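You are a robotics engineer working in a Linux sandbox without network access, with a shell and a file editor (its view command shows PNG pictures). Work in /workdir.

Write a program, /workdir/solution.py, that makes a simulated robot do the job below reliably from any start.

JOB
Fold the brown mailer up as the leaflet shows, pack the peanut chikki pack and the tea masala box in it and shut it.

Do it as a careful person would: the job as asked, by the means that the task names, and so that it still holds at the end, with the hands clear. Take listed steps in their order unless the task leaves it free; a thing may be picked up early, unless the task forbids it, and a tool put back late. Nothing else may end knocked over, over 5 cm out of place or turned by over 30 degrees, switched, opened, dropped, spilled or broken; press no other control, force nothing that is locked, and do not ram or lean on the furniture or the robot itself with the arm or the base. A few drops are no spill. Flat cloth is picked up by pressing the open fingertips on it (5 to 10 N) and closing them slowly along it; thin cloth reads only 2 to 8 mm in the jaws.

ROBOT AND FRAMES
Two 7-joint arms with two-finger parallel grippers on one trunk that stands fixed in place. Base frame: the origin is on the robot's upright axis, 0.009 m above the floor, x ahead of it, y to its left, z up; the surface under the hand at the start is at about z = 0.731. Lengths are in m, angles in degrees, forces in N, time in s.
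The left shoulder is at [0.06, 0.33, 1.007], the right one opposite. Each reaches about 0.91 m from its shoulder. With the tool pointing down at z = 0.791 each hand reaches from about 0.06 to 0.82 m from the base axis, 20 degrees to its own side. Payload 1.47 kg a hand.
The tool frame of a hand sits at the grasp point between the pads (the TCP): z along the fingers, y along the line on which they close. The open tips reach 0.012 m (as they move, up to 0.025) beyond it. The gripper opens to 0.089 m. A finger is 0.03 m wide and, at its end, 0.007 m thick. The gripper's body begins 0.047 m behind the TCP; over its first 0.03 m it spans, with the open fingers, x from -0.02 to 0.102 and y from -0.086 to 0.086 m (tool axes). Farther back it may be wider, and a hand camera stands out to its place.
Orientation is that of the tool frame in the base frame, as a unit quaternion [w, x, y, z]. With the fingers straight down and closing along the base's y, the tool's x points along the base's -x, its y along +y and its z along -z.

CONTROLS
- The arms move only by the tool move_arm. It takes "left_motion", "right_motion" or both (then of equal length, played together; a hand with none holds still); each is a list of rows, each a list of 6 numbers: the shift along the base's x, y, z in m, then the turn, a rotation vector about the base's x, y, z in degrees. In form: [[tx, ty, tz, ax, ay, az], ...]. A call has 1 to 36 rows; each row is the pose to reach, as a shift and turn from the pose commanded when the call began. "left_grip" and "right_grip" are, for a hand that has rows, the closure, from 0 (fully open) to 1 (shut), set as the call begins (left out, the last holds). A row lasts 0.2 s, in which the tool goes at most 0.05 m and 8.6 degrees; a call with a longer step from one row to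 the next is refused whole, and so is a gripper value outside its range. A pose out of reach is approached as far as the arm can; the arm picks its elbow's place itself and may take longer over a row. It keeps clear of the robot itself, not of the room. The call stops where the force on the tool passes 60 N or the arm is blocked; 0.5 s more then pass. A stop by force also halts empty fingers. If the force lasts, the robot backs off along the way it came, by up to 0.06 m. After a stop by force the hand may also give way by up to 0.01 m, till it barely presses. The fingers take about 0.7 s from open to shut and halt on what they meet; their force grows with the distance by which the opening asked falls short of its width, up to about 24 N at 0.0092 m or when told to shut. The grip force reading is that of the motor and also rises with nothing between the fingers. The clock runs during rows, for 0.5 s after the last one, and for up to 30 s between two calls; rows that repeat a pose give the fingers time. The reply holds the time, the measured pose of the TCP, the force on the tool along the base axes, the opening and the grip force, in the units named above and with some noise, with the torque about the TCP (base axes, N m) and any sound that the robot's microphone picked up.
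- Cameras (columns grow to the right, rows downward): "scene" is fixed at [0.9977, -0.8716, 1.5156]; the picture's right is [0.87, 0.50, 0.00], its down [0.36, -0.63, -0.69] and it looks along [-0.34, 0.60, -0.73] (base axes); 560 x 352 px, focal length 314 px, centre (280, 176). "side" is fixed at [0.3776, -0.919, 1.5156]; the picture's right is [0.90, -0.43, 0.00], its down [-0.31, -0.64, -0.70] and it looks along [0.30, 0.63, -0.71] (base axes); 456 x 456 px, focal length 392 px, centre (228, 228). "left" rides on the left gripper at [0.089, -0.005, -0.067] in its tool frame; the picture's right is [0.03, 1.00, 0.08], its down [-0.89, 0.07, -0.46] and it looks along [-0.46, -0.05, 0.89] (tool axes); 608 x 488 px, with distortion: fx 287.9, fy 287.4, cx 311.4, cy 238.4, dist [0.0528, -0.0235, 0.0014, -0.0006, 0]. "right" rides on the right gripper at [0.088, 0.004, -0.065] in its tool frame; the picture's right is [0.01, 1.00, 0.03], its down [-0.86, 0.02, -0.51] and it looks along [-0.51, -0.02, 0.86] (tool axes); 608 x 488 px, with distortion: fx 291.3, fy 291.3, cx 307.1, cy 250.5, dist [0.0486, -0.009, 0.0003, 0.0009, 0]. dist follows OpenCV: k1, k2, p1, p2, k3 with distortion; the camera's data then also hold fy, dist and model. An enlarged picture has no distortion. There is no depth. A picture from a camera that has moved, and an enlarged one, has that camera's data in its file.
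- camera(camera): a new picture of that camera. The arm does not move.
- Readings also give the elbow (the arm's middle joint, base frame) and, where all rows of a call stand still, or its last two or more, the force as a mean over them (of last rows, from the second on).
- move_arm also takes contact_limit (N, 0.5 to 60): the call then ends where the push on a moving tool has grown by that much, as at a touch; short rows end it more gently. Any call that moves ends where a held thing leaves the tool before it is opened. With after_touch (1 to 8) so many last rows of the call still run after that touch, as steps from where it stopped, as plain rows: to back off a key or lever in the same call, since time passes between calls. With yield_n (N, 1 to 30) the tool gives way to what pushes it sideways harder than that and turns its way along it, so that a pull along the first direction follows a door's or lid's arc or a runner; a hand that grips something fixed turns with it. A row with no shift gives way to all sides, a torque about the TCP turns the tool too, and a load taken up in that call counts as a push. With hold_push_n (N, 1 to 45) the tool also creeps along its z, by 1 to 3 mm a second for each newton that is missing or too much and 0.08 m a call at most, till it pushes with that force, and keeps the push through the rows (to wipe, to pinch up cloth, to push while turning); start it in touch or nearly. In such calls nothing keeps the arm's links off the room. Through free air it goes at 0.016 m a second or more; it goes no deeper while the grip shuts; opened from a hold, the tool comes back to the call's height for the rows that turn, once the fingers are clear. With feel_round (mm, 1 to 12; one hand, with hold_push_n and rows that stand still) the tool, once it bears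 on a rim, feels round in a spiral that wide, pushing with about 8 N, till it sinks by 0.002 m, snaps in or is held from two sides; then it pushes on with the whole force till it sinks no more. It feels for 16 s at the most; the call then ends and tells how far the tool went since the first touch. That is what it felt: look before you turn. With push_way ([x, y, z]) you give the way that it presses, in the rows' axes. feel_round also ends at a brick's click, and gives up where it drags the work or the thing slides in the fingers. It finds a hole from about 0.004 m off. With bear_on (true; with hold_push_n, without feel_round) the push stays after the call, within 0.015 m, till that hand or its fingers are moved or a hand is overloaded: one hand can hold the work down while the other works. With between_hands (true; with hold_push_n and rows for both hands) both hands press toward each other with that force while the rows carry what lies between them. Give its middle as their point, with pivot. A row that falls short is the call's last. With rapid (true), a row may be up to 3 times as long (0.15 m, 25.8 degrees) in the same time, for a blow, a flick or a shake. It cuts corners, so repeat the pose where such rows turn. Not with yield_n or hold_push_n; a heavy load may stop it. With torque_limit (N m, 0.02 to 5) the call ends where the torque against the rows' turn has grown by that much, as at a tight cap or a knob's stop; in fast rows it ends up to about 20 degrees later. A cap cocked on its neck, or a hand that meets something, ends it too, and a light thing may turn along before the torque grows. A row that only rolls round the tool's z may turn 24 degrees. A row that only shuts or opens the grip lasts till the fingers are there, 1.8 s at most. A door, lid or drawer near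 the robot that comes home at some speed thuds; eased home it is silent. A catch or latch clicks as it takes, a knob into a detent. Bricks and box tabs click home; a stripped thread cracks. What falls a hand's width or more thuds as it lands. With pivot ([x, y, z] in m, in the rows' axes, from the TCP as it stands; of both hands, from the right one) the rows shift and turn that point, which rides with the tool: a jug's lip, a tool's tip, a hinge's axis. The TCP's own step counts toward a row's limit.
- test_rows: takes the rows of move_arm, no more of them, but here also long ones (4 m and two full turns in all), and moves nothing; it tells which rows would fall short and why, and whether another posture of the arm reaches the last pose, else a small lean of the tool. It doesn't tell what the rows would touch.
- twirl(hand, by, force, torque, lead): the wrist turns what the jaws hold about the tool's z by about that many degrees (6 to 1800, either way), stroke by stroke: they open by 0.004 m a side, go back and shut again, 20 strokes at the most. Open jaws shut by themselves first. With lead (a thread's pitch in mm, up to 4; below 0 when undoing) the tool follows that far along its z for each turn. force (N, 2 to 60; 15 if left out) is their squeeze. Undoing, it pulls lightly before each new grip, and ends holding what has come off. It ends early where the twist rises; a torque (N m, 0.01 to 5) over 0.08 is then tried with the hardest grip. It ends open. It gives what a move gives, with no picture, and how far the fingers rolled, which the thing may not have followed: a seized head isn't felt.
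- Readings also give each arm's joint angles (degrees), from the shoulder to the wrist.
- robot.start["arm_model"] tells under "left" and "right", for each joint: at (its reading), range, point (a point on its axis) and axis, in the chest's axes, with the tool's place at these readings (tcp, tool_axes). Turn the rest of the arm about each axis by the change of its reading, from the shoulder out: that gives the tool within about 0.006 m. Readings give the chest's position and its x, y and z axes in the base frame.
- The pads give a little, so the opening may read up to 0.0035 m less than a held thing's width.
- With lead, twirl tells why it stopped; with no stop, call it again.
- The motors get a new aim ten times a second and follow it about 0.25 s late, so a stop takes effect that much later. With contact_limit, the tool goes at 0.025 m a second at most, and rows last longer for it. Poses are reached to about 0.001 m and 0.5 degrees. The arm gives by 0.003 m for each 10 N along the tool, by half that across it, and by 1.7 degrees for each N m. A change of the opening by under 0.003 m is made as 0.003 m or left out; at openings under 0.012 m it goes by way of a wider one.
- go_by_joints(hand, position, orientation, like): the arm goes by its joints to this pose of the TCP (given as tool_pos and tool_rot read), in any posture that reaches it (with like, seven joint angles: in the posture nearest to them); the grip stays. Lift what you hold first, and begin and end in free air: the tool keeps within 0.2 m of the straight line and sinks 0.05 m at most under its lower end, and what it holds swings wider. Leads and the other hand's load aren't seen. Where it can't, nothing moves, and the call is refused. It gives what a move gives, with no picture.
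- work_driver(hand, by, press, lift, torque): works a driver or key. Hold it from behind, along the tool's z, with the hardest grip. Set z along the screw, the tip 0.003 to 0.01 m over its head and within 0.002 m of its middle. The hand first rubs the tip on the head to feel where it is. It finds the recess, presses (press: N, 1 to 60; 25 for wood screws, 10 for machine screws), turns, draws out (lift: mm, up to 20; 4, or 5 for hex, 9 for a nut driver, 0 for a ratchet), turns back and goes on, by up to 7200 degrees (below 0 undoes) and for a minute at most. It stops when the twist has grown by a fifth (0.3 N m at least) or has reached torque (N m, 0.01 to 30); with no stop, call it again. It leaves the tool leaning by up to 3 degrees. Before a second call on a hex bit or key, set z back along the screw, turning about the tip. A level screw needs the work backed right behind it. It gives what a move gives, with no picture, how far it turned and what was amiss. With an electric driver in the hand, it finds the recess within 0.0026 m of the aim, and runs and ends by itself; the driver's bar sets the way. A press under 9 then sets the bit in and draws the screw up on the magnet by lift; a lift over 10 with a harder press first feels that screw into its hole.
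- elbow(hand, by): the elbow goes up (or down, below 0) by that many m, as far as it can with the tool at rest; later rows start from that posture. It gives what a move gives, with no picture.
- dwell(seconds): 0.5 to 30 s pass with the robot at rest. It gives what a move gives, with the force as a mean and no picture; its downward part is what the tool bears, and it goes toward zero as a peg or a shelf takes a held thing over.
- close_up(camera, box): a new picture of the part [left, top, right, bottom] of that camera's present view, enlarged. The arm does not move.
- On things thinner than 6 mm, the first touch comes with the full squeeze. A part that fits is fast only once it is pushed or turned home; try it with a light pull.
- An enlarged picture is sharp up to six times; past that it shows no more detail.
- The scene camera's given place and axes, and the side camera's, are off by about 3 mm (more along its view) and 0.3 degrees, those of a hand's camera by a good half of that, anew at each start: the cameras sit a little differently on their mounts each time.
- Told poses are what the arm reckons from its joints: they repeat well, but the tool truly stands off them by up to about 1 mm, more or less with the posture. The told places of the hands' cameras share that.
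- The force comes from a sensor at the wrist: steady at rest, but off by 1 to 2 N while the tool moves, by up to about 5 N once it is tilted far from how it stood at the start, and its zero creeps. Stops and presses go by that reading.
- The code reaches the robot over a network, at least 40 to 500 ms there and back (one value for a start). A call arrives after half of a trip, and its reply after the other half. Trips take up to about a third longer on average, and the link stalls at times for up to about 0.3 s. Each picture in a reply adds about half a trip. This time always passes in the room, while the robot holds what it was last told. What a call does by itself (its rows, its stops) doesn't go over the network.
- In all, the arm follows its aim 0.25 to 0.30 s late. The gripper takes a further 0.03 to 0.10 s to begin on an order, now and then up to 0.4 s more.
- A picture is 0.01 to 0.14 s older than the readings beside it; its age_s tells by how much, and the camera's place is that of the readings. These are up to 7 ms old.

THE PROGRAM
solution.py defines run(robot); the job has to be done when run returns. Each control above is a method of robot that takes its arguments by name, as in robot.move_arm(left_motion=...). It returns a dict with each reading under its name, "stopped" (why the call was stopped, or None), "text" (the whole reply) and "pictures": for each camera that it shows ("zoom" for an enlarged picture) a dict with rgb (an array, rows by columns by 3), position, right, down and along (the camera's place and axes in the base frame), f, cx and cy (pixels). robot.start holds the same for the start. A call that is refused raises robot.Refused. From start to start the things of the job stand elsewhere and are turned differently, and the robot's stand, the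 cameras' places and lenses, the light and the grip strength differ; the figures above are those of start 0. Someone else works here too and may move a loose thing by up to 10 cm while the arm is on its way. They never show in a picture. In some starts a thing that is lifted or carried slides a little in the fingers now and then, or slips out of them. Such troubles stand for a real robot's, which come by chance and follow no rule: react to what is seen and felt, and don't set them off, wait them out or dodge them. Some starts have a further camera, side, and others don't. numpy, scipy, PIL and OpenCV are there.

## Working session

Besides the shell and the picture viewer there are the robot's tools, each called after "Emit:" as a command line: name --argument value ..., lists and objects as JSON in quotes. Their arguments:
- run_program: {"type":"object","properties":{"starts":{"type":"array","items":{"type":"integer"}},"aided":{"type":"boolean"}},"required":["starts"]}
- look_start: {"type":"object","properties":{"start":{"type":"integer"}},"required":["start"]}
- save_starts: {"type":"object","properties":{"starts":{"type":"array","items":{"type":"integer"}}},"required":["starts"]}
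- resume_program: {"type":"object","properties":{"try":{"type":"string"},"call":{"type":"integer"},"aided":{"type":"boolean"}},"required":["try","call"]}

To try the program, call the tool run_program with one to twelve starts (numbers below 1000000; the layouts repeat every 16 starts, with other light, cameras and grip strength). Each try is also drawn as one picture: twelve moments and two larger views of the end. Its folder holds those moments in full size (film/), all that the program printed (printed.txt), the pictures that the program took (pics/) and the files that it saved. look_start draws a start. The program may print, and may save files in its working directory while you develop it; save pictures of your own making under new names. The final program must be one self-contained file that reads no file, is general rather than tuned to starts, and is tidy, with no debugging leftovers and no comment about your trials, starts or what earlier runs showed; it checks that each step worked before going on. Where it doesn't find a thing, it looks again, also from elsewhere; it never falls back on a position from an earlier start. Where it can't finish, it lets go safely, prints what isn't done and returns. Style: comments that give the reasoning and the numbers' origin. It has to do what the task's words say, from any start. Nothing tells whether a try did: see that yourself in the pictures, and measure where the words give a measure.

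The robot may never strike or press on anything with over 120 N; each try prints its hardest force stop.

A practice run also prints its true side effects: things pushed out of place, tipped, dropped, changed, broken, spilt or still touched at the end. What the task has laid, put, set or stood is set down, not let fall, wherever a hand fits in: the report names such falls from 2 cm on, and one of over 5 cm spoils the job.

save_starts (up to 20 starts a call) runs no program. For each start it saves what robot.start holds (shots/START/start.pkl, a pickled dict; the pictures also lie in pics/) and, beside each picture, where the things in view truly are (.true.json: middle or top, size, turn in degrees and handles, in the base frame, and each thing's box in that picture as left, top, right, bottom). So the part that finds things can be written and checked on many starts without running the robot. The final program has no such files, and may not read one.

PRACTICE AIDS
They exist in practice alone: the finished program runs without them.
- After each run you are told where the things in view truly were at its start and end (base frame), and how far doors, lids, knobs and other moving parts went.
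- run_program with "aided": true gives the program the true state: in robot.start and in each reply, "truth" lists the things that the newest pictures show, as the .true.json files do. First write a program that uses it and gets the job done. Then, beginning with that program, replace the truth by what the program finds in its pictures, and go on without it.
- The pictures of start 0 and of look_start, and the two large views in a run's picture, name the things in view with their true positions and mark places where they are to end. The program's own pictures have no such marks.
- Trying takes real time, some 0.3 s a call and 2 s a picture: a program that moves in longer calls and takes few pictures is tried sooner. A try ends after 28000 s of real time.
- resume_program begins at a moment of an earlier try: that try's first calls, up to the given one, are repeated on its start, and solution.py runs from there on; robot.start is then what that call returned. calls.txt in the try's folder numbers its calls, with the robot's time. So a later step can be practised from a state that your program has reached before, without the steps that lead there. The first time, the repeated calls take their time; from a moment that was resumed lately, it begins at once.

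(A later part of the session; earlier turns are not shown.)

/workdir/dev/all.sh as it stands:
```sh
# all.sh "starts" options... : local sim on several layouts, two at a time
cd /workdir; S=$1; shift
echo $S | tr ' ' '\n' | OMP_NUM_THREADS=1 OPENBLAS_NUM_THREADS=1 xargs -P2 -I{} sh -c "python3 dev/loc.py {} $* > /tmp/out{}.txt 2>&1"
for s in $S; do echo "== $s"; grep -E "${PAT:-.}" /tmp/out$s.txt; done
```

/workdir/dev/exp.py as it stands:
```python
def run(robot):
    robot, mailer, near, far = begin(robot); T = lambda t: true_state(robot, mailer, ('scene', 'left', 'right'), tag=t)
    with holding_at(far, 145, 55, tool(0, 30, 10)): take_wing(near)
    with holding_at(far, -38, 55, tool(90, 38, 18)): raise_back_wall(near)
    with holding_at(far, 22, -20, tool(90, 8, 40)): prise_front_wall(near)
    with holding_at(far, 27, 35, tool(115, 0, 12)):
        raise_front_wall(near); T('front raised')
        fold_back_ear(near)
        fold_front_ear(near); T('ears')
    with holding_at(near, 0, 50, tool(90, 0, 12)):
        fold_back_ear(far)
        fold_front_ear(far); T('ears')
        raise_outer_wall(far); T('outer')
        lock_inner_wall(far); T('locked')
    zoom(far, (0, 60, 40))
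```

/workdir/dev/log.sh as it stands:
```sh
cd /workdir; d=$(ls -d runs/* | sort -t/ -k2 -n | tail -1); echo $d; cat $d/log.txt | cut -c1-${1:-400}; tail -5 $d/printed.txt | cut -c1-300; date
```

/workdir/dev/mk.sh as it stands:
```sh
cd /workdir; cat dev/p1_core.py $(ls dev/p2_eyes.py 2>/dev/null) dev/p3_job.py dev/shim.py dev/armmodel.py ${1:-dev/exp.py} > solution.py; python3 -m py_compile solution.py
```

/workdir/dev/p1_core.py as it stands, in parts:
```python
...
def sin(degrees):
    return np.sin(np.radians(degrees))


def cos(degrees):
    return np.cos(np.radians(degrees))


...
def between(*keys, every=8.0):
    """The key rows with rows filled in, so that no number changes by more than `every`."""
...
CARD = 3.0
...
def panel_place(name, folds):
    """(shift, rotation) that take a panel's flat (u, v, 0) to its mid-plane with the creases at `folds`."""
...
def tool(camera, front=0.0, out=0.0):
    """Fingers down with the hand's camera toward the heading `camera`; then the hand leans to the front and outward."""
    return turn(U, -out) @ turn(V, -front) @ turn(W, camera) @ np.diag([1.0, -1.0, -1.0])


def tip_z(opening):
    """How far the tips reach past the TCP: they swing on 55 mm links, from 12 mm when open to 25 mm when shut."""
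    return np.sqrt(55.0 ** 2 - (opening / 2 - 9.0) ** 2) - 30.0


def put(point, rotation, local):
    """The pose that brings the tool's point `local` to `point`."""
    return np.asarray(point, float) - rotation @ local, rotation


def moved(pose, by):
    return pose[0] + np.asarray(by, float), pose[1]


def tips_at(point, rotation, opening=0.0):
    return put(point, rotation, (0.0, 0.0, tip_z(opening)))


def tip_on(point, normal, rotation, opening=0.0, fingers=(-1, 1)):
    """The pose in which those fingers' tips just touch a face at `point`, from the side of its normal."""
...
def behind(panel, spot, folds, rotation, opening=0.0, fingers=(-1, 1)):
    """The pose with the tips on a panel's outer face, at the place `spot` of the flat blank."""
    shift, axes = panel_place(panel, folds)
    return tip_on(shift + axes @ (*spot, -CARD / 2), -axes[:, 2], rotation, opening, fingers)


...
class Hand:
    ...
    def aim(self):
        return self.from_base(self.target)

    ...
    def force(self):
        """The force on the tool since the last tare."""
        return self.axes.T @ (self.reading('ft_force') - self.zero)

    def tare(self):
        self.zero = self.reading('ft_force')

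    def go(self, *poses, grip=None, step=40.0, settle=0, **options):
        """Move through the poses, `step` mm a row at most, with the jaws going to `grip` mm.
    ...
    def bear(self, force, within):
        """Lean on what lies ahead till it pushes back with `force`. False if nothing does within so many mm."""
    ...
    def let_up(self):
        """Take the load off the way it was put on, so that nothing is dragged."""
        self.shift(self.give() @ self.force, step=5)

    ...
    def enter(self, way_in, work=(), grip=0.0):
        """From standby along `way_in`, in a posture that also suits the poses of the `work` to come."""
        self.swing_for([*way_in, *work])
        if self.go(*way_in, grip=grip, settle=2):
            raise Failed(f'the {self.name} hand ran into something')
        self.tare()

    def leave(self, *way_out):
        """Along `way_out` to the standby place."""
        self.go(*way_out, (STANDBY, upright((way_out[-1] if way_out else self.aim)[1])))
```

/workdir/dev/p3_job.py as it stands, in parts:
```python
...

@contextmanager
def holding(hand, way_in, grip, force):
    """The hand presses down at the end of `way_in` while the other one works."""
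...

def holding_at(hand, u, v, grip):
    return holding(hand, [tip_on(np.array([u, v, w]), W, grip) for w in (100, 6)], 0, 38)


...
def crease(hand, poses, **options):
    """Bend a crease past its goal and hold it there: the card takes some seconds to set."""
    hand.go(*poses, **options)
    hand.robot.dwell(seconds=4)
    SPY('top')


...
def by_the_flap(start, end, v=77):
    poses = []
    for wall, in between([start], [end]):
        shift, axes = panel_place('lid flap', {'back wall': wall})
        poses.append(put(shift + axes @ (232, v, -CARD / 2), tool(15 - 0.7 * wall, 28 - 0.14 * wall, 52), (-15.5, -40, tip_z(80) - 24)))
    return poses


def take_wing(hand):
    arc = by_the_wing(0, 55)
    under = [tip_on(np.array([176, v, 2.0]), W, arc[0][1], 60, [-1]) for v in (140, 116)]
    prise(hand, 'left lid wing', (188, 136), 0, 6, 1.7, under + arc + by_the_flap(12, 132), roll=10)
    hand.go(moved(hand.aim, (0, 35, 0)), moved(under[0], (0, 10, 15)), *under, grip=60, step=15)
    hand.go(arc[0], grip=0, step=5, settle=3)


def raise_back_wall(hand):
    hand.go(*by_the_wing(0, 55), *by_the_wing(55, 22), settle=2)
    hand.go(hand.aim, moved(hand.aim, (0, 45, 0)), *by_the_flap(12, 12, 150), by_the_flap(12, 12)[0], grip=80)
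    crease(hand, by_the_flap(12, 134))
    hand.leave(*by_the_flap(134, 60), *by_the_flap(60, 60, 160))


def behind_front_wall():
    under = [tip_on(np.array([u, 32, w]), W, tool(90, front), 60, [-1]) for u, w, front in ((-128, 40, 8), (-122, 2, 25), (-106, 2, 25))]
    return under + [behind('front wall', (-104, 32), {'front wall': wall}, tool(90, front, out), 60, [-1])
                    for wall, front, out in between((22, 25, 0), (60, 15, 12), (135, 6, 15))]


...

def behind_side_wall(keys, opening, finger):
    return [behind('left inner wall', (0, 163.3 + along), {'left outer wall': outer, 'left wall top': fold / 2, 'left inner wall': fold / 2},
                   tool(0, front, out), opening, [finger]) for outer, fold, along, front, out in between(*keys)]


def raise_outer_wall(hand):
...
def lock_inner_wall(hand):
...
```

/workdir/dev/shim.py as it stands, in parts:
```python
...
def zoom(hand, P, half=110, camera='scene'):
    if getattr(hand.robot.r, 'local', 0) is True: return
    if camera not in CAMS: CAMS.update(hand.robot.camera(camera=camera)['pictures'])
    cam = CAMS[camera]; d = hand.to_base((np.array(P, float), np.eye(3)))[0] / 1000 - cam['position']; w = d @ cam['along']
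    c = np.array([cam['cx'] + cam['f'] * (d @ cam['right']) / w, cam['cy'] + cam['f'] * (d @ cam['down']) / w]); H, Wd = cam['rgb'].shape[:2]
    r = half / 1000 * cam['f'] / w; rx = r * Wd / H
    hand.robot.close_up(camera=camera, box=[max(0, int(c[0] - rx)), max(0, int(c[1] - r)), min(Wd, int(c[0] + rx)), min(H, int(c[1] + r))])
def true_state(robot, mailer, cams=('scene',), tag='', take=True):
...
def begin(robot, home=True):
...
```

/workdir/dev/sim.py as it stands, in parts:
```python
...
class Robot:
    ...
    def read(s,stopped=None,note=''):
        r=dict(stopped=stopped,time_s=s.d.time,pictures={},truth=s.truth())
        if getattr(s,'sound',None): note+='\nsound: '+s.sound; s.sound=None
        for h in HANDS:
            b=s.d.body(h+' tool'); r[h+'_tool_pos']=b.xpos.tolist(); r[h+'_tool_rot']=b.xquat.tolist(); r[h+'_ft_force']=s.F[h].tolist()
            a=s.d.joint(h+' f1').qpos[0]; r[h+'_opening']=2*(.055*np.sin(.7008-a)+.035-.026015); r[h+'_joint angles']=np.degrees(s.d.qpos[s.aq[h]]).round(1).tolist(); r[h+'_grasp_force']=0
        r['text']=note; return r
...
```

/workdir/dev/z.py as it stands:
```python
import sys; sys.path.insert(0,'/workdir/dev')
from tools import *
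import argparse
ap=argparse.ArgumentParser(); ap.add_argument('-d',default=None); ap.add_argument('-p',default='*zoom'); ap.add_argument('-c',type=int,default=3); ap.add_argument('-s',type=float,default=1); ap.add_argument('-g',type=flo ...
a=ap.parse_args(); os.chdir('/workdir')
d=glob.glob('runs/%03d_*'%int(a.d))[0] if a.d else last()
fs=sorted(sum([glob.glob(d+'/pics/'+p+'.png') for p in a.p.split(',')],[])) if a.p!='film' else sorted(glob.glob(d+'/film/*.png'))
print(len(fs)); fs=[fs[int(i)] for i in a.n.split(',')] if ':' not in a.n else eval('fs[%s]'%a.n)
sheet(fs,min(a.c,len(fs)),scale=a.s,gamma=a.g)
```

```bash
cd /workdir; python3 - <<'E'
s=open('dev/p3_job.py').read()
a=s.index('@contextmanager\ndef holding_ears'); b=s.index('def behind_side_wall')
s=s[:a]+s[b:]
s=s.replace("crease(hand, by_the_flap(12, 134))","hand.go(*by_the_flap(12, 125))").replace("by_the_flap(134, 60)","by_the_flap(125, 55)").replace("by_the_flap(60, 60, 160)","by_the_flap(55, 55, 160)").replace("by_the_flap(12, 132)","by_the_flap(12, 125)")
s=s.replace('''def behind_front_wall''','''def behind_the_lid(start, end):
    poses = []
    for wall, v in between((start, 125), (start, 45), (end, 45)):
        shift, axes = panel_place('lid flap', {'back wall': wall})
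        poses.append(put(shift + axes @ (278, v, -CARD / 2), tool(0, 0.55 * (95 - wall), 12), (-15.5, 0, tip_z(0) - 28)))
    return poses


def set_back_wall(hand, angle):
    path = behind_the_lid(hand.mailer.folds['back wall'] - 9, 90)
    path += [behind('back wall', (u, v), {'back wall': wall}, tool(0, front, 8))
             for wall, u, v, front in between((98, 245, 45, 0), (127, 200, 20, -8), (127, 106, 0, -10), (angle, 98, 0, -5), every=10)]
    hand.enter([moved(path[0], (-60, 80, 60)), path[0]], path)
    crease(hand, path, step=25, settle=2)
    hand.leave(*path[::-1], moved(path[0], (-60, 80, 60)))


def behind_front_wall''',1)
s=s.replace('''def holding_at(hand, u, v, grip):
    return holding(hand, [tip_on(np.array([u, v, w]), W, grip) for w in (100, 6)], 0, 38)''','''def holding_at(hand, u, v, grip, opening=0):
    return holding(hand, [tip_on(np.array([u, v, w]), W, grip, opening) for w in (100, 6)], opening, 38)''')
open('dev/p3_job.py','w').write(s)
E
cat > dev/exp2.py <<'E'
def run(robot):
    robot, mailer, near, far = begin(robot); T = lambda t: true_state(robot, mailer, ('scene', 'left', 'right'), tag=t)
    with holding_at(far, 145, 55, tool(0, 30, 10)): take_wing(near)
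    with holding_at(far, -38, 55, tool(90, 38, 18)): raise_back_wall(near); T('raised')
    with holding_at(far, 0, 190, tool(90, 0, 15), 72):
        set_back_wall(near, 165); T('set')
E
sh dev/mk.sh dev/exp2.py; python3 dev/loc.py 2 since=33 2>&1 | cut -c1-190;  PAT='^#|top|set|rror' sh dev/all.sh "0 1 3 5 7 10 12 15" q=1 away=1
```

```text
  TRUTH  #1  | [557. 119. 750.] -4.0
  TRUTH raised #33 bw=61 llw=25 | [558.  118.8 750. ] -4.0
#35  leave<holding r [-129.9  259.9  230. ] F [0. 0. 0.] o-0  R.finger-base:2
#46  crease<set_back_wall l [23.2  4.2 61.9] F [-0.3  3.4 29.8] o-1  L.finger-lf:1 L.pad-lf:6 L.pad-lid:19 L.pad-bw:24
  TRUTH top #48 bw=151 lbe=-68 llw=23 rbe=-68 | [555. 119. 750.] -3.5
#50  leave<set_back_wall l [-129.9  260.   230. ] F [0. 0. 0.] o0  L.pad-bw:23 L.finger-bw:14 L.pad-lid:3 L.pad-lf:1 L.finger-lf:0
  TRUTH set #53 bw=78 lbe=-4 llw=23 rbe=-4 | [549.  120.3 750. ] -1.9
#55  leave<holding r [-129.9  259.9  230. ] F [0. 0. 0.] o72  R.finger-riw:1
t 107.79999999993017
== 0
  TRUTH top #48 bw=151 lbe=-68 llw=24 rbe=-68 | [579.7 -34.  731. ] 3.1
  TRUTH set #53 bw=78 lbe=-4 llw=23 rbe=-4 | [572.9 -33.1 731. ] 4.9
== 1
  TRUTH top #49 bw=152 lbe=-70 rbe=-70 rlw=24 | [592.4 -35.  741. ] -21.1
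  TRUTH set #54 bw=80 lbe=-4 rbe=-4 rlw=23 | [584.6 -33.5 741. ] -23.2
== 3
  TRUTH top #49 bw=151 lbe=-68 llw=24 rbe=-68 | [595.8  18.8 745. ] 17.4
  TRUTH set #54 bw=79 lbe=-4 llw=23 rbe=-4 | [588.7  17.9 745. ] 19.2
== 5
  TRUTH top #50 bw=152 lbe=-69 rbe=-69 rlw=24 | [612.5 -13.9 750. ] -25.1
  TRUTH set #55 bw=80 lbe=-4 rbe=-4 rlw=23 | [605.5 -12.  750. ] -27.0
== 7
  TRUTH top #49 bw=153 lbe=-72 rbe=-72 rlw=24 | [592.4 -64.6 745. ] -34.1
  TRUTH set #54 bw=82 lbe=-4 rbe=-4 rlw=23 | [584.8 -61.1 745. ] -36.3
== 10
  TRUTH top #49 bw=151 lbe=-68 llw=24 rbe=-68 | [594.3  18.7 741. ] 0.1
  TRUTH set #54 bw=77 lbe=-4 llw=23 rbe=-4 | [588.   19.8 741. ] 1.8
== 12
  TRUTH top #49 bw=151 lbe=-68 llw=24 rbe=-68 | [592.2 -20.9 736. ] 10.3
  TRUTH set #54 bw=77 lbe=-4 llw=23 rbe=-4 | [585.8 -21.  736. ] 11.9
== 15
  TRUTH top #49 bw=152 lbe=-71 rbe=-71 rlw=24 | [592.6  49.  749. ] -42.3
  TRUTH set #54 bw=83 lbe=-4 rbe=-4 rlw=24 | [586.3  53.  749. ] -44.2
```

```bash
cd /workdir; cp dev/p3_job.py dev/p3_overbend_draft.txt; python3 - <<'E'
s=open('dev/p3_job.py').read()
a=s.index('def behind_the_lid'); b=s.index('def behind_front_wall')
s=s[:a]+s[b:]
s=s.replace("hand.go(*by_the_flap(12, 125))","crease(hand, by_the_flap(12, 133))").replace("by_the_flap(125, 55)","by_the_flap(133, 55)").replace("by_the_flap(12, 125)","by_the_flap(12, 133)")
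s=s.replace('def behind_side_wall','''@contextmanager
def holding_ears(hand):
    walls = np.array([hand.mailer.folds['front wall'], hand.mailer.folds['back wall']])
    hinges, radius = np.array([-54, 54]), 64.0
    start = np.maximum(walls - 57, 7)  # the lean of the line from a wall's crease to the fingertip

    def on_ears(part):
        lean = start + part * (np.array([88, 87]) - walls)
        u, w = hinges + (1, -1) * sin(lean) * radius, CARD / 2 + cos(lean) * radius
        opening = np.hypot(u[1] - u[0], w[1] - w[0]) - 11
        return tips_at((u.mean(), 90, w.mean()), tool(90, np.degrees(np.arctan2(w[1] - w[0], u[1] - u[0]))), opening), opening
    pose, opening = on_ears(0)
    hand.enter([moved(pose, (-50, 0, 50)), moved(pose, 4 * W)], grip=opening)
    hand.bear(3 * W, within=10)
    hand.bear(26 * W, within=8)
    sunk = hand.aim[0] - pose[0]
    for part in np.linspace(0, 1, 7)[1:]:
        pose, opening = on_ears(part)
        hand.go(moved(pose, sunk), grip=opening, step=3)
    yield
    hand.let_up()
    hand.leave(moved(pose, (-5, 0, 20)), moved(pose, (-50, 0, 60)))


def behind_side_wall''',1)
open('dev/p3_job.py','w').write(s)
s=open('dev/exp.py').read()
s=s[:s.index("        lock_inner_wall(far)")]+"""    with holding_ears(near): T('held'); lock_inner_wall(far)
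    T('locked')
    with holding_at(far, 4, 35, tool(130, 10, 0)):
        raise_outer_wall(near); T('outer')
        lock_inner_wall(near)
    T('locked')
"""
open('dev/exp.py','w').write(s)
E
sh dev/mk.sh; python3 dev/loc.py 2 since=121 2>&1 | cut -c1-170 | tail -n +15 | sed 's/ *|.*//' | grep -v 'roll 1[13467]'
```

```text
#133  holding_ears<__enter__ l [-0.5 90.4 81.4] F [ 3.3 -0.1 22.5] o74  L.finger-lfe:22 L.finger-lbe:6
#134  holding_ears<__enter__ l [ 0.2 90.4 82.9] F [ 4.3 -0.1 22.2] o64  L.finger-lfe:20 L.finger-lbe:6
#135  holding_ears<__enter__ l [ 0.5 90.5 83.4] F [ 4.3 -0.  22. ] o54  L.finger-lfe:19 L.finger-lbe:7
#136  holding_ears<__enter__ l [ 0.4 90.6 82.9] F [ 4.4  0.  22.1] o45  L.finger-lfe:17 L.finger-lbe:9
#137  holding_ears<__enter__ l [-0.1 90.6 81.7] F [ 1.8  0.5 22.5] o36  L.finger-lfe:16 L.finger-lbe:11 L.knuckle-llw:2
#138  holding_ears<__enter__ l [-0.5 90.5 79.7] F [ 3.  -0.1 21.3] o27  L.finger-lfe:14 L.finger-lbe:12 L.knuckle-llw:3
  TRUTH held #141 bw=86 fw=91 lbe=90 lfe=87 llw=15 l=-5 rbe=93 rfe=93 riw=14 row=47 rwt=26
#142 swing_for enter<lock_inner_wall r [-130.  260.  230.] F [0. 0. 0.] o60 ['poor reach 6 [-51. -44.  65. 126.  40.  79.  16.]'] L.knuckle-llw:1
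#143  enter<lock_inner_wall r [-10.9 224.6  84.1] F [0. 0. 0.] o55  L.knuckle-llw:1
#144  lock_inner_wall<run r [-10.4  93.7  71.3] F [-1.   1.6  2.4] o55  L.knuckle-llw:1 R.finger-riw:2 R.pad-riw:5
  TRUTH over #145 bw=86 fw=91 lbe=90 lfe=87 llw=15 l=-4 rbe=93 rfe=93 riw=31 row=90 rwt=54
#146  lock_inner_wall<run r [-9.6 88.1 62.2] F [-1.5  4.6  6. ] o58  L.knuckle-llw:1 R.pad-riw:3 R.pad-row:5
  TRUTH roll 100 #147 bw=86 fw=91 lbe=90 lfe=87 llw=15 l=-4 rbe=93 rfe=93 riw=39 row=90 rwt=63
#148  lock_inner_wall<run r [-9.9 86.9 59. ] F [-1.1  3.9  6.5] o50  L.knuckle-llw:2 R.pad-row:14 R.pad-riw:4
#150  lock_inner_wall<run r [-10.4  86.6  56. ] F [0.6 3.1 4.5] o42  L.knuckle-llw:2 R.pad-row:14 R.pad-riw:5
#152  lock_inner_wall<run r [-10.8  87.1  53.9] F [0.  2.2 4.8] o33  L.knuckle-llw:1 R.pad-row:13 R.pad-riw:5
#154  lock_inner_wall<run r [-11.1  88.2  52.2] F [1.  1.5 2.5] o24  L.knuckle-llw:1 R.pad-row:15 R.pad-riw:3
#156  lock_inner_wall<run r [-11.3  88.6  51.2] F [1.3 0.4 1.7] o18  L.knuckle-llw:1 R.pad-row:12 R.pad-riw:4
#158  lock_inner_wall<run r [-11.7  89.6  50.6] F [0.7 0.2 0.6] o12  L.knuckle-llw:1 R.pad-row:11 R.pad-riw:5
  TRUTH roll 180 #159 bw=85 fw=91 lbe=90 lfe=87 llw=16 l=-3 rbe=90 rfe=90 riw=107 row=89 rwt=72
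#160  lock_inner_wall<run r [-12.   90.2  51.2] F [ 0.2 -1.3  0.4] o9  L.knuckle-llw:1 R.pad-row:44 R.pad-riw:39
  TRUTH shut #161 bw=85 fw=91 lbe=90 lfe=88 llw=17 l=-3 rbe=90 rfe=90 riw=113 row=89 rwt=68
#162  lock_inner_wall<run r [-12.2  88.1  51.2] F [ 0.2 -1.4  1.8] o35  L.knuckle-llw:2 R.pad-row:22 R.pad-riw:11
#163  leave<lock_inner_wall r [-129.9  260.   230. ] F [0. 0. 0.] o35  L.knuckle-llw:2 R.pad-riw:5 R.pad-row:3
#165  leave<holding_ears l [-130.  260.  230.] F [0. 0. 0.] o29  L.finger-lfe:1
  TRUTH locked #168 bw=68 fw=74 lbe=90 lfe=88 llw=18 rbe=88 rfe=90 riw=62 row=48 rwt=36
#180  prise l [ -1.1 189.7  20.5] F [0.1 1.5 2.5] o75  L.finger-table:4
#183  prise<raise_outer_wall l [ -1.1 158.   75.6] F [-0.   4.8  4.1] o76  L.finger-table:2 L.pad-liw:8 L.finger-liw:7
  TRUTH prised #184 bw=67 fw=72 lbe=89 lfe=87 liw=13 llw=19 lwt=43 rbe=88 rfe=89 riw=61 row=47 rwt=35
#185  raise_outer_wall<run l [ -0.  203.4  42.2] F [0. 0. 0.] o60  L.finger-liw:15
  TRUTH under #186 bw=67 fw=71 lbe=89 lfe=87 llw=19 lwt=17 rbe=88 rfe=89 riw=61 row=47 rwt=35
#187  crease<raise_outer_wall l [  4.2  53.1 142.2] F [-13.5  11.5  29.6] o64 [' stopped force'] L.pad-liw:3 R.xbox-left f1 finger:56
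  TRUTH top #189 bw=69 fw=69 lbe=90 lfe=90 liw=8 llw=20 low=87 lwt=35 rbe=88 rfe=89 riw=60 row=42 rwt=35
#190  leave<raise_outer_wall l [  9.4  50.9 142.6] F [-14.7   8.9  28.4] o64 [' stopped force'] L.pad-liw:3 R.xbox-left f1 finger:57
  TRUTH outer #193 bw=69 fw=69 lbe=90 lfe=90 liw=8 llw=20 low=88 lwt=34 rbe=88 rfe=89 riw=60 row=42 rwt=35
#194 swing_for enter<lock_inner_wall l [-129.9  259.9  230. ] F [0. 0. 0.] o60  L.pad-liw:2 R.xbox-left f1 finger:28 L.finger-liw:1
#196  lock_inner_wall<run l [-10.8  96.   72.6] F [-3.   4.1  5.1] o55  L.finger-liw:3 L.pad-liw:11 R.body-liw:3
  TRUTH over #197 bw=57 fw=59 lbe=115 lfe=118 liw=9 llw=20 low=100 lwt=47 rbe=88 rfe=89 riw=60 row=42 rwt=34
#198  lock_inner_wall<run l [-7.7 91.  71.6] F [-6.1  8.1 21.6] o60  L.pad-liw:26 R.body-liw:12
  TRUTH roll 100 #199 bw=54 fw=54 lbe=119 lfe=119 liw=-3 llw=20 low=103 lwt=53 rbe=88 rfe=89 riw=60 row=42 rwt=34
#200  lock_inner_wall<run l [-8.2 83.6 68.6] F [-9.   2.2 21.5] o53  L.pad-liw:40 R.body-liw:19 R.cam-riw:14
#202  lock_inner_wall<run l [-6.7 83.5 73.5] F [10.4 -3.9 28.4] o45  L.pad-liw:44 R.cam-riw:2
#204  lock_inner_wall<run l [ 0.9 79.6 78.9] F [ 6.4 -3.2 17.4] o35 [' stopped force'] L.pad-liw:54
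#206  lock_inner_wall<run l [ 6.8 76.3 83.4] F [-7.5  4.6  8.5] o29 [' stopped force'] L.pad-low:26 L.pad-liw:39 R.cam-riw:0
#208  lock_inner_wall<run l [10.5 75.1 86.7] F [-5.3  3.2  6.3] o23 [' stopped force'] L.pad-low:30 L.pad-liw:38
#210  lock_inner_wall<run l [13.4 74.4 89.2] F [ 7.3 -4.  20.9] o18 [' stopped force'] L.pad-low:28 L.pad-liw:38
  TRUTH roll 180 #211 bw=56 fw=58 lbe=132 lfe=130 liw=36 llw=20 low=106 lwt=53 rbe=88 rfe=89 riw=59 row=44 rwt=35
#212  lock_inner_wall<run l [14.1 74.2 90.2] F [ 8.4 -4.5 24.3] o14  L.pad-low:21 L.pad-liw:27
  TRUTH shut #213 bw=54 fw=57 lbe=132 lfe=130 liw=32 llw=20 low=106 lwt=55 rbe=88 rfe=89 riw=59 row=44 rwt=35
#214  lock_inner_wall<run l [12.7 75.3 86.1] F [-4.2  3.   6.9] o36  L.pad-low:19 L.pad-liw:25 R.cam-riw:1
#215  leave<lock_inner_wall l [-133.3  261.4  218.4] F [0. 0. 0.] o35  L.pad-liw:21 R.cam-riw:1
  TRUTH locked #220 bw=58 fw=60 lbe=93 lfe=90 liw=21 llw=20 low=59 lwt=32 rbe=88 rfe=89 riw=62 row=47 rwt=36
t 342.3000000009063
```

```bash
cd /workdir; cat > dev/exp3.py <<'E'
def run(robot):
    robot, mailer, near, far = begin(robot, False); T = lambda t: true_state(robot, mailer, ('scene', 'left', 'right'), tag=t); T('')
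    with holding_ears(near): T('held'); zoom(far, (0, 0, 40)); lock_inner_wall(far)
    T('locked'); zoom(far, (0, 30, 40))
E
sh dev/mk.sh dev/exp3.py
```

```text
(no output)
```

Emit:
resume_program --try "018_start2" --call 119 --aided true

```text
start 2: the program ran to its end; ended at 347 s after 48 calls; force stops 1, the hardest at 62 N; side effects: none; picture: runs/019_start2/film.png
truly, at the start (base frame, m): brown mailer middle [0.557, 0.119, 0.751], turned -94.0 degrees; peanut chikki pack middle [0.634, -0.141, 0.759], turned -95.0 degrees; brown mailer inside top [0.561, 0.119, 0.753], turned -94.0 degrees; tea masala box middle [0.699, 0.386, 0.76], turned -72.0 degrees; brown mailer right front ear middle [0.464, 0.012, 0.751], turned to -0.0 degrees (shut 90.0, open 0.0); brown mailer right inner wall middle [0.542, -0.074, 0.751], turned to 0.0 degrees (shut 90.0, open 0.0); brown mailer right wall top middle [0.545, -0.04, 0.751], turned to 0.0 degrees (shut 90.0, open 0.0); brown mailer right outer wall middle [0.547, -0.005, 0.751], turned to -0.0 degrees (shut 90.0, open 0.0); brown mailer front wall middle [0.472, 0.126, 0.751], turned to -0.0 degrees (shut 90.0, open 0.0); brown mailer right back ear middle [0.632, 0.0, 0.751], turned to 0.0 degrees (shut 90.0, open 0.0); brown mailer left front ear middle [0.481, 0.239, 0.751], turned to -0.0 degrees (shut 90.0, open 0.0); brown mailer left inner wall middle [0.571, 0.313, 0.751], turned to 0.0 degrees (shut 90.0, open 0.0); brown mailer left wall top middle [0.568, 0.279, 0.751], turned to 0.0 degrees (shut 90.0, open 0.0); brown mailer left outer wall middle [0.566, 0.244, 0.751], turned to -0.0 degrees (shut 90.0, open 0.0); brown mailer back wall middle [0.642, 0.113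, 0.751], turned to -0.0 degrees (shut 90.0, open 0.0); brown mailer right lid wing middle [0.718, 0.002, 0.751], turned to 0.0 degrees (shut 90.0, open 0.0)
truly, at the end (base frame, m): brown mailer middle [0.567, 0.154, 0.751], turned -100.0 degrees; peanut chikki pack middle [0.634, -0.141, 0.759], turned -95.0 degrees; brown mailer inside top [0.571, 0.153, 0.753], turned -100.0 degrees; tea masala box middle [0.699, 0.386, 0.76], turned -72.0 degrees; brown mailer left front ear middle [0.538, 0.258, 0.789], turned to 73.1 degrees (shut 90.0, open 0.0); brown mailer right wall top middle [0.544, 0.031, 0.809], turned to 37.4 degrees (shut 90.0, open 0.0); brown mailer right inner wall middle [0.549, 0.054, 0.832], turned to 43.4 degrees (shut 90.0, open 0.0); brown mailer left inner wall middle [0.602, 0.345, 0.751], turned to -0.0 degrees (shut 90.0, open 0.0); brown mailer left wall top middle [0.596, 0.311, 0.751], turned to 0.0 degrees (shut 90.0, open 0.0); brown mailer right front ear middle [0.505, 0.074, 0.789], turned to 89.6 degrees (shut 90.0, open 0.0); brown mailer left outer wall middle [0.59, 0.277, 0.751], turned to 0.0 degrees (shut 90.0, open 0.0); brown mailer right outer wall middle [0.547, 0.046, 0.779], turned to 59.3 degrees (shut 90.0, open 0.0); brown mailer left lid wing middle [0.685, 0.237, 0.857], turned to 19.6 degrees (shut 90.0, open 0.0); brown mailer left back ear middle [0.629, 0.234, 0.789], turned to 89.5 degrees (shut 90.0, open 0.0); brown mailer front wall middle [0.5, 0.166, 0.779], turned to 62.8 degrees (shut 90.0, open 0.0); brown mailer right lid wing middle [0.654, 0.031, 0.854], turned to 0.8 degrees (shut 90.0, open 0.0)
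truly, parts that move: brown mailer right front ear turns from 90 (shut) to 0 (open) degrees: -0 at the start, -0 to 163.6 on the way, 89.6 at the end; brown mailer right inner wall turns from 90 (shut) to 0 (open) degrees: 0 at the start, 0 to 75.6 on the way, 43.4 at the end; brown mailer right wall top turns from 90 (shut) to 0 (open) degrees: 0 at the start, 0 to 64.9 on the way, 37.4 at the end; brown mailer right outer wall turns from 90 (shut) to 0 (open) degrees: -0 at the start, -0 to 102.9 on the way, 59.3 at the end; brown mailer front wall turns from 90 (shut) to 0 (open) degrees: -0 at the start, -0 to 129.9 on the way, 62.8 at the end; brown mailer right back ear turns from 90 (shut) to 0 (open) degrees: 0 at the start, 0 to 159.6 on the way, 89.6 at the end; brown mailer left front ear turns from 90 (shut) to 0 (open) degrees: -0 at the start, -0 to 157 on the way, 73.1 at the end; brown mailer left inner wall turns from 90 (shut) to 0 (open) degrees: 0 at the start, 0 to 0 on the way, -0 at the end
```

```bash
cd /workdir; sh dev/log.sh 200 | grep -v let_up | sed 's/ *|.*//'; python3 dev/z.py -c 2
```

```text
runs/019_start2
  TRUTH  #2 bw=60 fw=64 lbe=91 lfe=91 llw=26 rbe=94 rfe=95 row=54
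  TRUTH  #5 bw=60 fw=64 lbe=91 lfe=91 llw=26 rbe=94 rfe=95 row=54
#12  holding_ears<__enter__ l [-6.3 90.3 70.4] F [-0.3 -0.4  5.9] o74  
#13  holding_ears<__enter__ l [-7.7 90.6 70.2] F [-0.6 -0.1  4.5] o64  
#14  holding_ears<__enter__ l [-7.4 90.8 70.1] F [-0.9  0.2  4.3] o55  
#15  holding_ears<__enter__ l [-7.8 90.4 69.3] F [-1.2 -0.   3.9] o46  
#16  holding_ears<__enter__ l [-8.7 91.2 65.1] F [-0.4  0.2 -0.3] o36  
#17  holding_ears<__enter__ l [-8.7 91.2 63.7] F [-0.2  0.2 -0.3] o28  
  TRUTH held #20 bw=72 fw=64 lbe=90 lfe=73 llw=20 rbe=94 rfe=95
#22 swing_for enter<lock_inner_wall r [-129.6  260.1  229.4] F [ 0.2 -0.1  0.2] o60 ['poor reach 6 [-48. -45.  65. 127.  41.  80.  21.]'] 
#24  lock_inner_wall<run r [-10.8  91.8  71.7] F [-0.3  0.5  4.3] o56  
  TRUTH over #25 bw=70 fw=64 lbe=90 lfe=73 llw=20 rbe=109 rfe=104 riw=22 row=96 rwt=36
#26  lock_inner_wall<run r [-10.5  82.6  64.9] F [-1.6  0.9 10.1] o56  
  TRUTH roll 100 #27 bw=67 fw=65 lbe=90 lfe=73 rbe=129 rfe=121 riw=30 row=102 rwt=64
#28  lock_inner_wall<run r [-10.7  80.6  70.1] F [-5.3  2.9 22.8] o53  
  TRUTH roll 115 #29 bw=66 fw=65 lbe=90 lfe=73 rbe=130 rfe=123 riw=30 row=103 rwt=64
#30  lock_inner_wall<run r [-11.   76.4  76.3] F [-6.8  1.2 35.9] o46  
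  TRUTH roll 130 #31 bw=66 fw=65 lbe=90 lfe=73 rbe=130 rfe=124 riw=30 row=103 rwt=64
#32  lock_inner_wall<run r [-11.6  71.1  82.4] F [-6.7 -5.4 43.2] o37  
  TRUTH roll 145 #33 bw=66 fw=65 lbe=90 lfe=73 rbe=130 rfe=124 riw=30 row=103 rwt=64
#34  lock_inner_wall<run r [-11.4  64.5  89.4] F [-1.7  1.2  6. ] o22 ['stopped in row 3 (right hand): the arm was blocked (hand on something outside); the commanded pose is now the measured one'] 
  TRUTH roll 160 #35 bw=65 fw=64 lbe=90 lfe=73 rbe=121 rfe=120 riw=26 row=101 rwt=63
#36  lock_inner_wall<run r [-10.7  63.4  93.7] F [-0.4 -0.4  5.7] o17 ['stopped in row 18 (right hand): the arm was blocked (hand on something outside); the commanded pose is now the measured one'] 
  TRUTH roll 170 #37 bw=63 fw=64 lbe=90 lfe=73 rbe=105 rfe=105 riw=31 row=94 rwt=65
#38  lock_inner_wall<run r [-8.7 75.7 94.7] F [-0.4 -0.4  8.6] o10 ['stopped in row 18 (right hand): the force on the tool passed its limit at 62 N (the readings are from after the stop); the commande
  TRUTH roll 180 #39 bw=62 fw=63 lbe=90 lfe=73 rbe=88 rfe=88 riw=75 row=86 rwt=54
#40  lock_inner_wall<run r [-8.5 76.2 97.1] F [-0.5  0.4  8.8] o2  
  TRUTH shut #41 bw=62 fw=63 lbe=90 lfe=73 rbe=84 rfe=84 riw=48 row=80 rwt=61
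#42  lock_inner_wall<run r [-8.5 75.2 99.7] F [0.  0.7 0.4] o35  
  TRUTH locked #48 fw=63 lbe=90 lfe=73 llw=20 rfe=90 riw=43 row=59 rwt=37
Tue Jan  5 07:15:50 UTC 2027
2
```

View /workdir/dev/a.png

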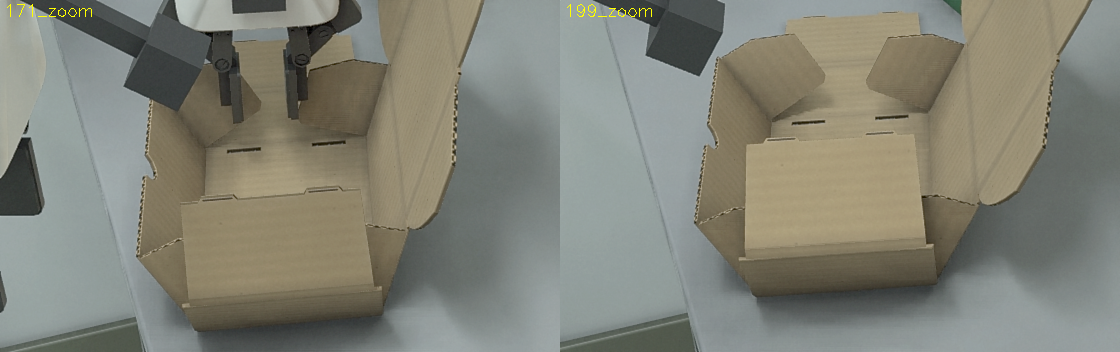

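```bash
cd /workdir; cat > dev/exp3.py <<'E'
def run(robot):
    robot, mailer, near, far = begin(robot, False); T = lambda t: true_state(robot, mailer, ('scene', 'left', 'right'), tag=t); T('')
    hand = near
    hand.enter([tips_at((-60, 90, 140), tool(90), 0)])
    for u in (-30, -38, -46, -56):
        hand.go(tips_at((u, 90, 70), tool(90), 0), settle=2); hand.tare()
        for w in (64, 61, 58, 54):
            hand.go(tips_at((u, 90, w), tool(90), 0), step=3, settle=2)
            if hand.force[2] > 7: break
        SPY(); zoom(hand, (-30, 90, 50), 50)
        hand.go(tips_at((u, 90, 70), tool(90), 0))
E
sh dev/mk.sh dev/exp3.py
```

```text
(no output)
```

Emit:
resume_program --try "018_start2" --call 119 --aided true

```text
start 2: the program ran to its end; ended at 324 s after 38 calls; force stops 0; side effects: none; picture: runs/020_start2/film.png
truly, at the start (base frame, m): brown mailer middle [0.557, 0.119, 0.751], turned -94.0 degrees; peanut chikki pack middle [0.634, -0.141, 0.759], turned -95.0 degrees; brown mailer inside top [0.561, 0.119, 0.753], turned -94.0 degrees; tea masala box middle [0.699, 0.386, 0.76], turned -72.0 degrees; brown mailer right front ear middle [0.464, 0.012, 0.751], turned to -0.0 degrees (shut 90.0, open 0.0); brown mailer right inner wall middle [0.542, -0.074, 0.751], turned to 0.0 degrees (shut 90.0, open 0.0); brown mailer right wall top middle [0.545, -0.04, 0.751], turned to 0.0 degrees (shut 90.0, open 0.0); brown mailer right outer wall middle [0.547, -0.005, 0.751], turned to -0.0 degrees (shut 90.0, open 0.0); brown mailer front wall middle [0.472, 0.126, 0.751], turned to -0.0 degrees (shut 90.0, open 0.0); brown mailer right back ear middle [0.632, 0.0, 0.751], turned to 0.0 degrees (shut 90.0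, open 0.0); brown mailer left front ear middle [0.481, 0.239, 0.751], turned to -0.0 degrees (shut 90.0, open 0.0); brown mailer left inner wall middle [0.571, 0.313, 0.751], turned to 0.0 degrees (shut 90.0, open 0.0); brown mailer left wall top middle [0.568, 0.279, 0.751], turned to 0.0 degrees (shut 90.0, open 0.0); brown mailer left outer wall middle [0.566, 0.244, 0.751], turned to -0.0 degrees (shut 90.0, open 0.0); brown mailer back wall middle [0.642, 0.113, 0.751], turned to -0.0 degrees (shut 90.0, open 0.0); brown mailer right lid wing middle [0.718, 0.002, 0.751], turned to 0.0 degrees (shut 90.0, open 0.0)
truly, at the end (base frame, m): brown mailer middle [0.553, 0.128, 0.751], turned -97.0 degrees; peanut chikki pack middle [0.634, -0.141, 0.759], turned -95.0 degrees; brown mailer inside top [0.557, 0.128, 0.753], turned -97.0 degrees; tea masala box middle [0.699, 0.386, 0.76], turned -72.0 degrees; brown mailer left front ear middle [0.518, 0.23, 0.788], turned to 72.7 degrees (shut 90.0, open 0.0); brown mailer front wall middle [0.486, 0.136, 0.779], turned to 64.0 degrees (shut 90.0, open 0.0); brown mailer left back ear middle [0.612, 0.211, 0.789], turned to 90.8 degrees (shut 90.0, open 0.0); brown mailer left outer wall middle [0.568, 0.252, 0.751], turned to 0.0 degrees (shut 90.0, open 0.0); brown mailer left wall top middle [0.572, 0.287, 0.751], turned to -0.0 degrees (shut 90.0, open 0.0); brown mailer left inner wall middle [0.576, 0.321, 0.751], turned to -0.0 degrees (shut 90.0, open 0.0); brown mailer left lid wing middle [0.668, 0.218, 0.856], turned to 25.8 degrees (shut 90.0, open 0.0); brown mailer back wall middle [0.622, 0.12, 0.779], turned to 60.2 degrees (shut 90.0, open 0.0); brown mailer right front ear middle [0.497, 0.046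, 0.789], turned to 94.6 degrees (shut 90.0, open 0.0); brown mailer lid middle [0.664, 0.115, 0.851], turned to -0.9 degrees (shut 90.0, open 0.0); brown mailer right back ear middle [0.591, 0.035, 0.789], turned to 93.6 degrees (shut 90.0, open 0.0); brown mailer right outer wall middle [0.54, 0.017, 0.777], turned to 53.5 degrees (shut 90.0, open 0.0)
truly, parts that move: brown mailer right front ear turns from 90 (shut) to 0 (open) degrees: -0 at the start, -0 to 94.8 on the way, 94.6 at the end; brown mailer right inner wall turns from 90 (shut) to 0 (open) degrees: 0 at the start, 0 to 18.7 on the way, 18.6 at the end; brown mailer right wall top turns from 90 (shut) to 0 (open) degrees: 0 at the start, 0 to 23.9 on the way, 23.8 at the end; brown mailer right outer wall turns from 90 (shut) to 0 (open) degrees: -0 at the start, -0 to 54.5 on the way, 53.5 at the end; brown mailer front wall turns from 90 (shut) to 0 (open) degrees: -0 at the start, -0 to 64.5 on the way, 64 at the end; brown mailer right back ear turns from 90 (shut) to 0 (open) degrees: 0 at the start, 0 to 93.7 on the way, 93.6 at the end; brown mailer left front ear turns from 90 (shut) to 0 (open) degrees: -0 at the start, -0 to 90.9 on the way, 72.7 at the end; brown mailer left inner wall turns from 90 (shut) to 0 (open) degrees: 0 at the start, 0 to 0 on the way, -0 at the end
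```

```bash
cd /workdir; sh dev/log.sh 200 | grep -v let_up | sed 's/ *|.*//; s/llw.*//; s/run<<module>//' | grep -v ' 9[45]\.[0-9]*\] F'; python3 dev/z.py -c 2 -s .8
```

```text
runs/020_start2
  TRUTH  #2 bw=60 fw=64 lbe=91 lfe=91 
  TRUTH  #5 bw=60 fw=64 lbe=91 lfe=91 
#9   l [-30.6  90.4  88.4] F [0.2 0.  0.2] o0  
#10   l [-30.1  90.4  85.2] F [-0.1  0.1 -0.1] o0  
#11   l [-30.   90.4  82.3] F [0.1 0.2 0.1] o0  
#12   l [-30.1  90.3  78.3] F [0.2 0.3 0. ] o0  
  TRUTH  #13 bw=60 fw=64 lbe=91 lfe=73 
#17   l [-38.2  90.4  88.2] F [ 0.  -0.1 -0.1] o0  
#18   l [-37.8  90.   85.2] F [ 0.1 -0.1 -0.4] o0  
#19   l [-37.9  90.   82.2] F [ 0.   0.  -0.4] o0  
#20   l [-38.   90.1  77.9] F [ 0.   0.  -0.1] o0  
  TRUTH  #21 bw=60 fw=64 lbe=91 lfe=73 
#23   l [-38.   90.1  93.9] F [-0.5 -0.2 -0.3] o0  
#24   l [-46.3  90.1  93.9] F [ 0.2  0.  -0.2] o0  
#25   l [-46.1  90.   88.4] F [0.2 0.2 0. ] o0  
#26   l [-46.   90.3  85.7] F [-0.2 -0.1  0.1] o0  
#27   l [-46.2  90.1  82.2] F [-0.2 -0.1  0.2] o0  
#28   l [-46.   90.1  77.8] F [-0.3 -0.   0.4] o0  
  TRUTH  #29 bw=60 fw=64 lbe=91 lfe=73 
#33   l [-56.2  90.4  88.2] F [ 0.3  0.  -0.2] o0  
#34   l [-56.4  90.2  85.4] F [ 0.2 -0.3  0.1] o0  
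#35   l [-56.3  90.4  82.4] F [0.3 0.1 0. ] o0  
#36   l [-56.1  90.4  78. ] F [ 0.  -0.1  0.3] o0  
  TRUTH  #37 bw=60 fw=64 lbe=91 lfe=73 
#39   l [-56.2  90.3  94. ] F [ 0.1 -0.1 -0.4] o0  
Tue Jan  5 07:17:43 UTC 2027
4
```

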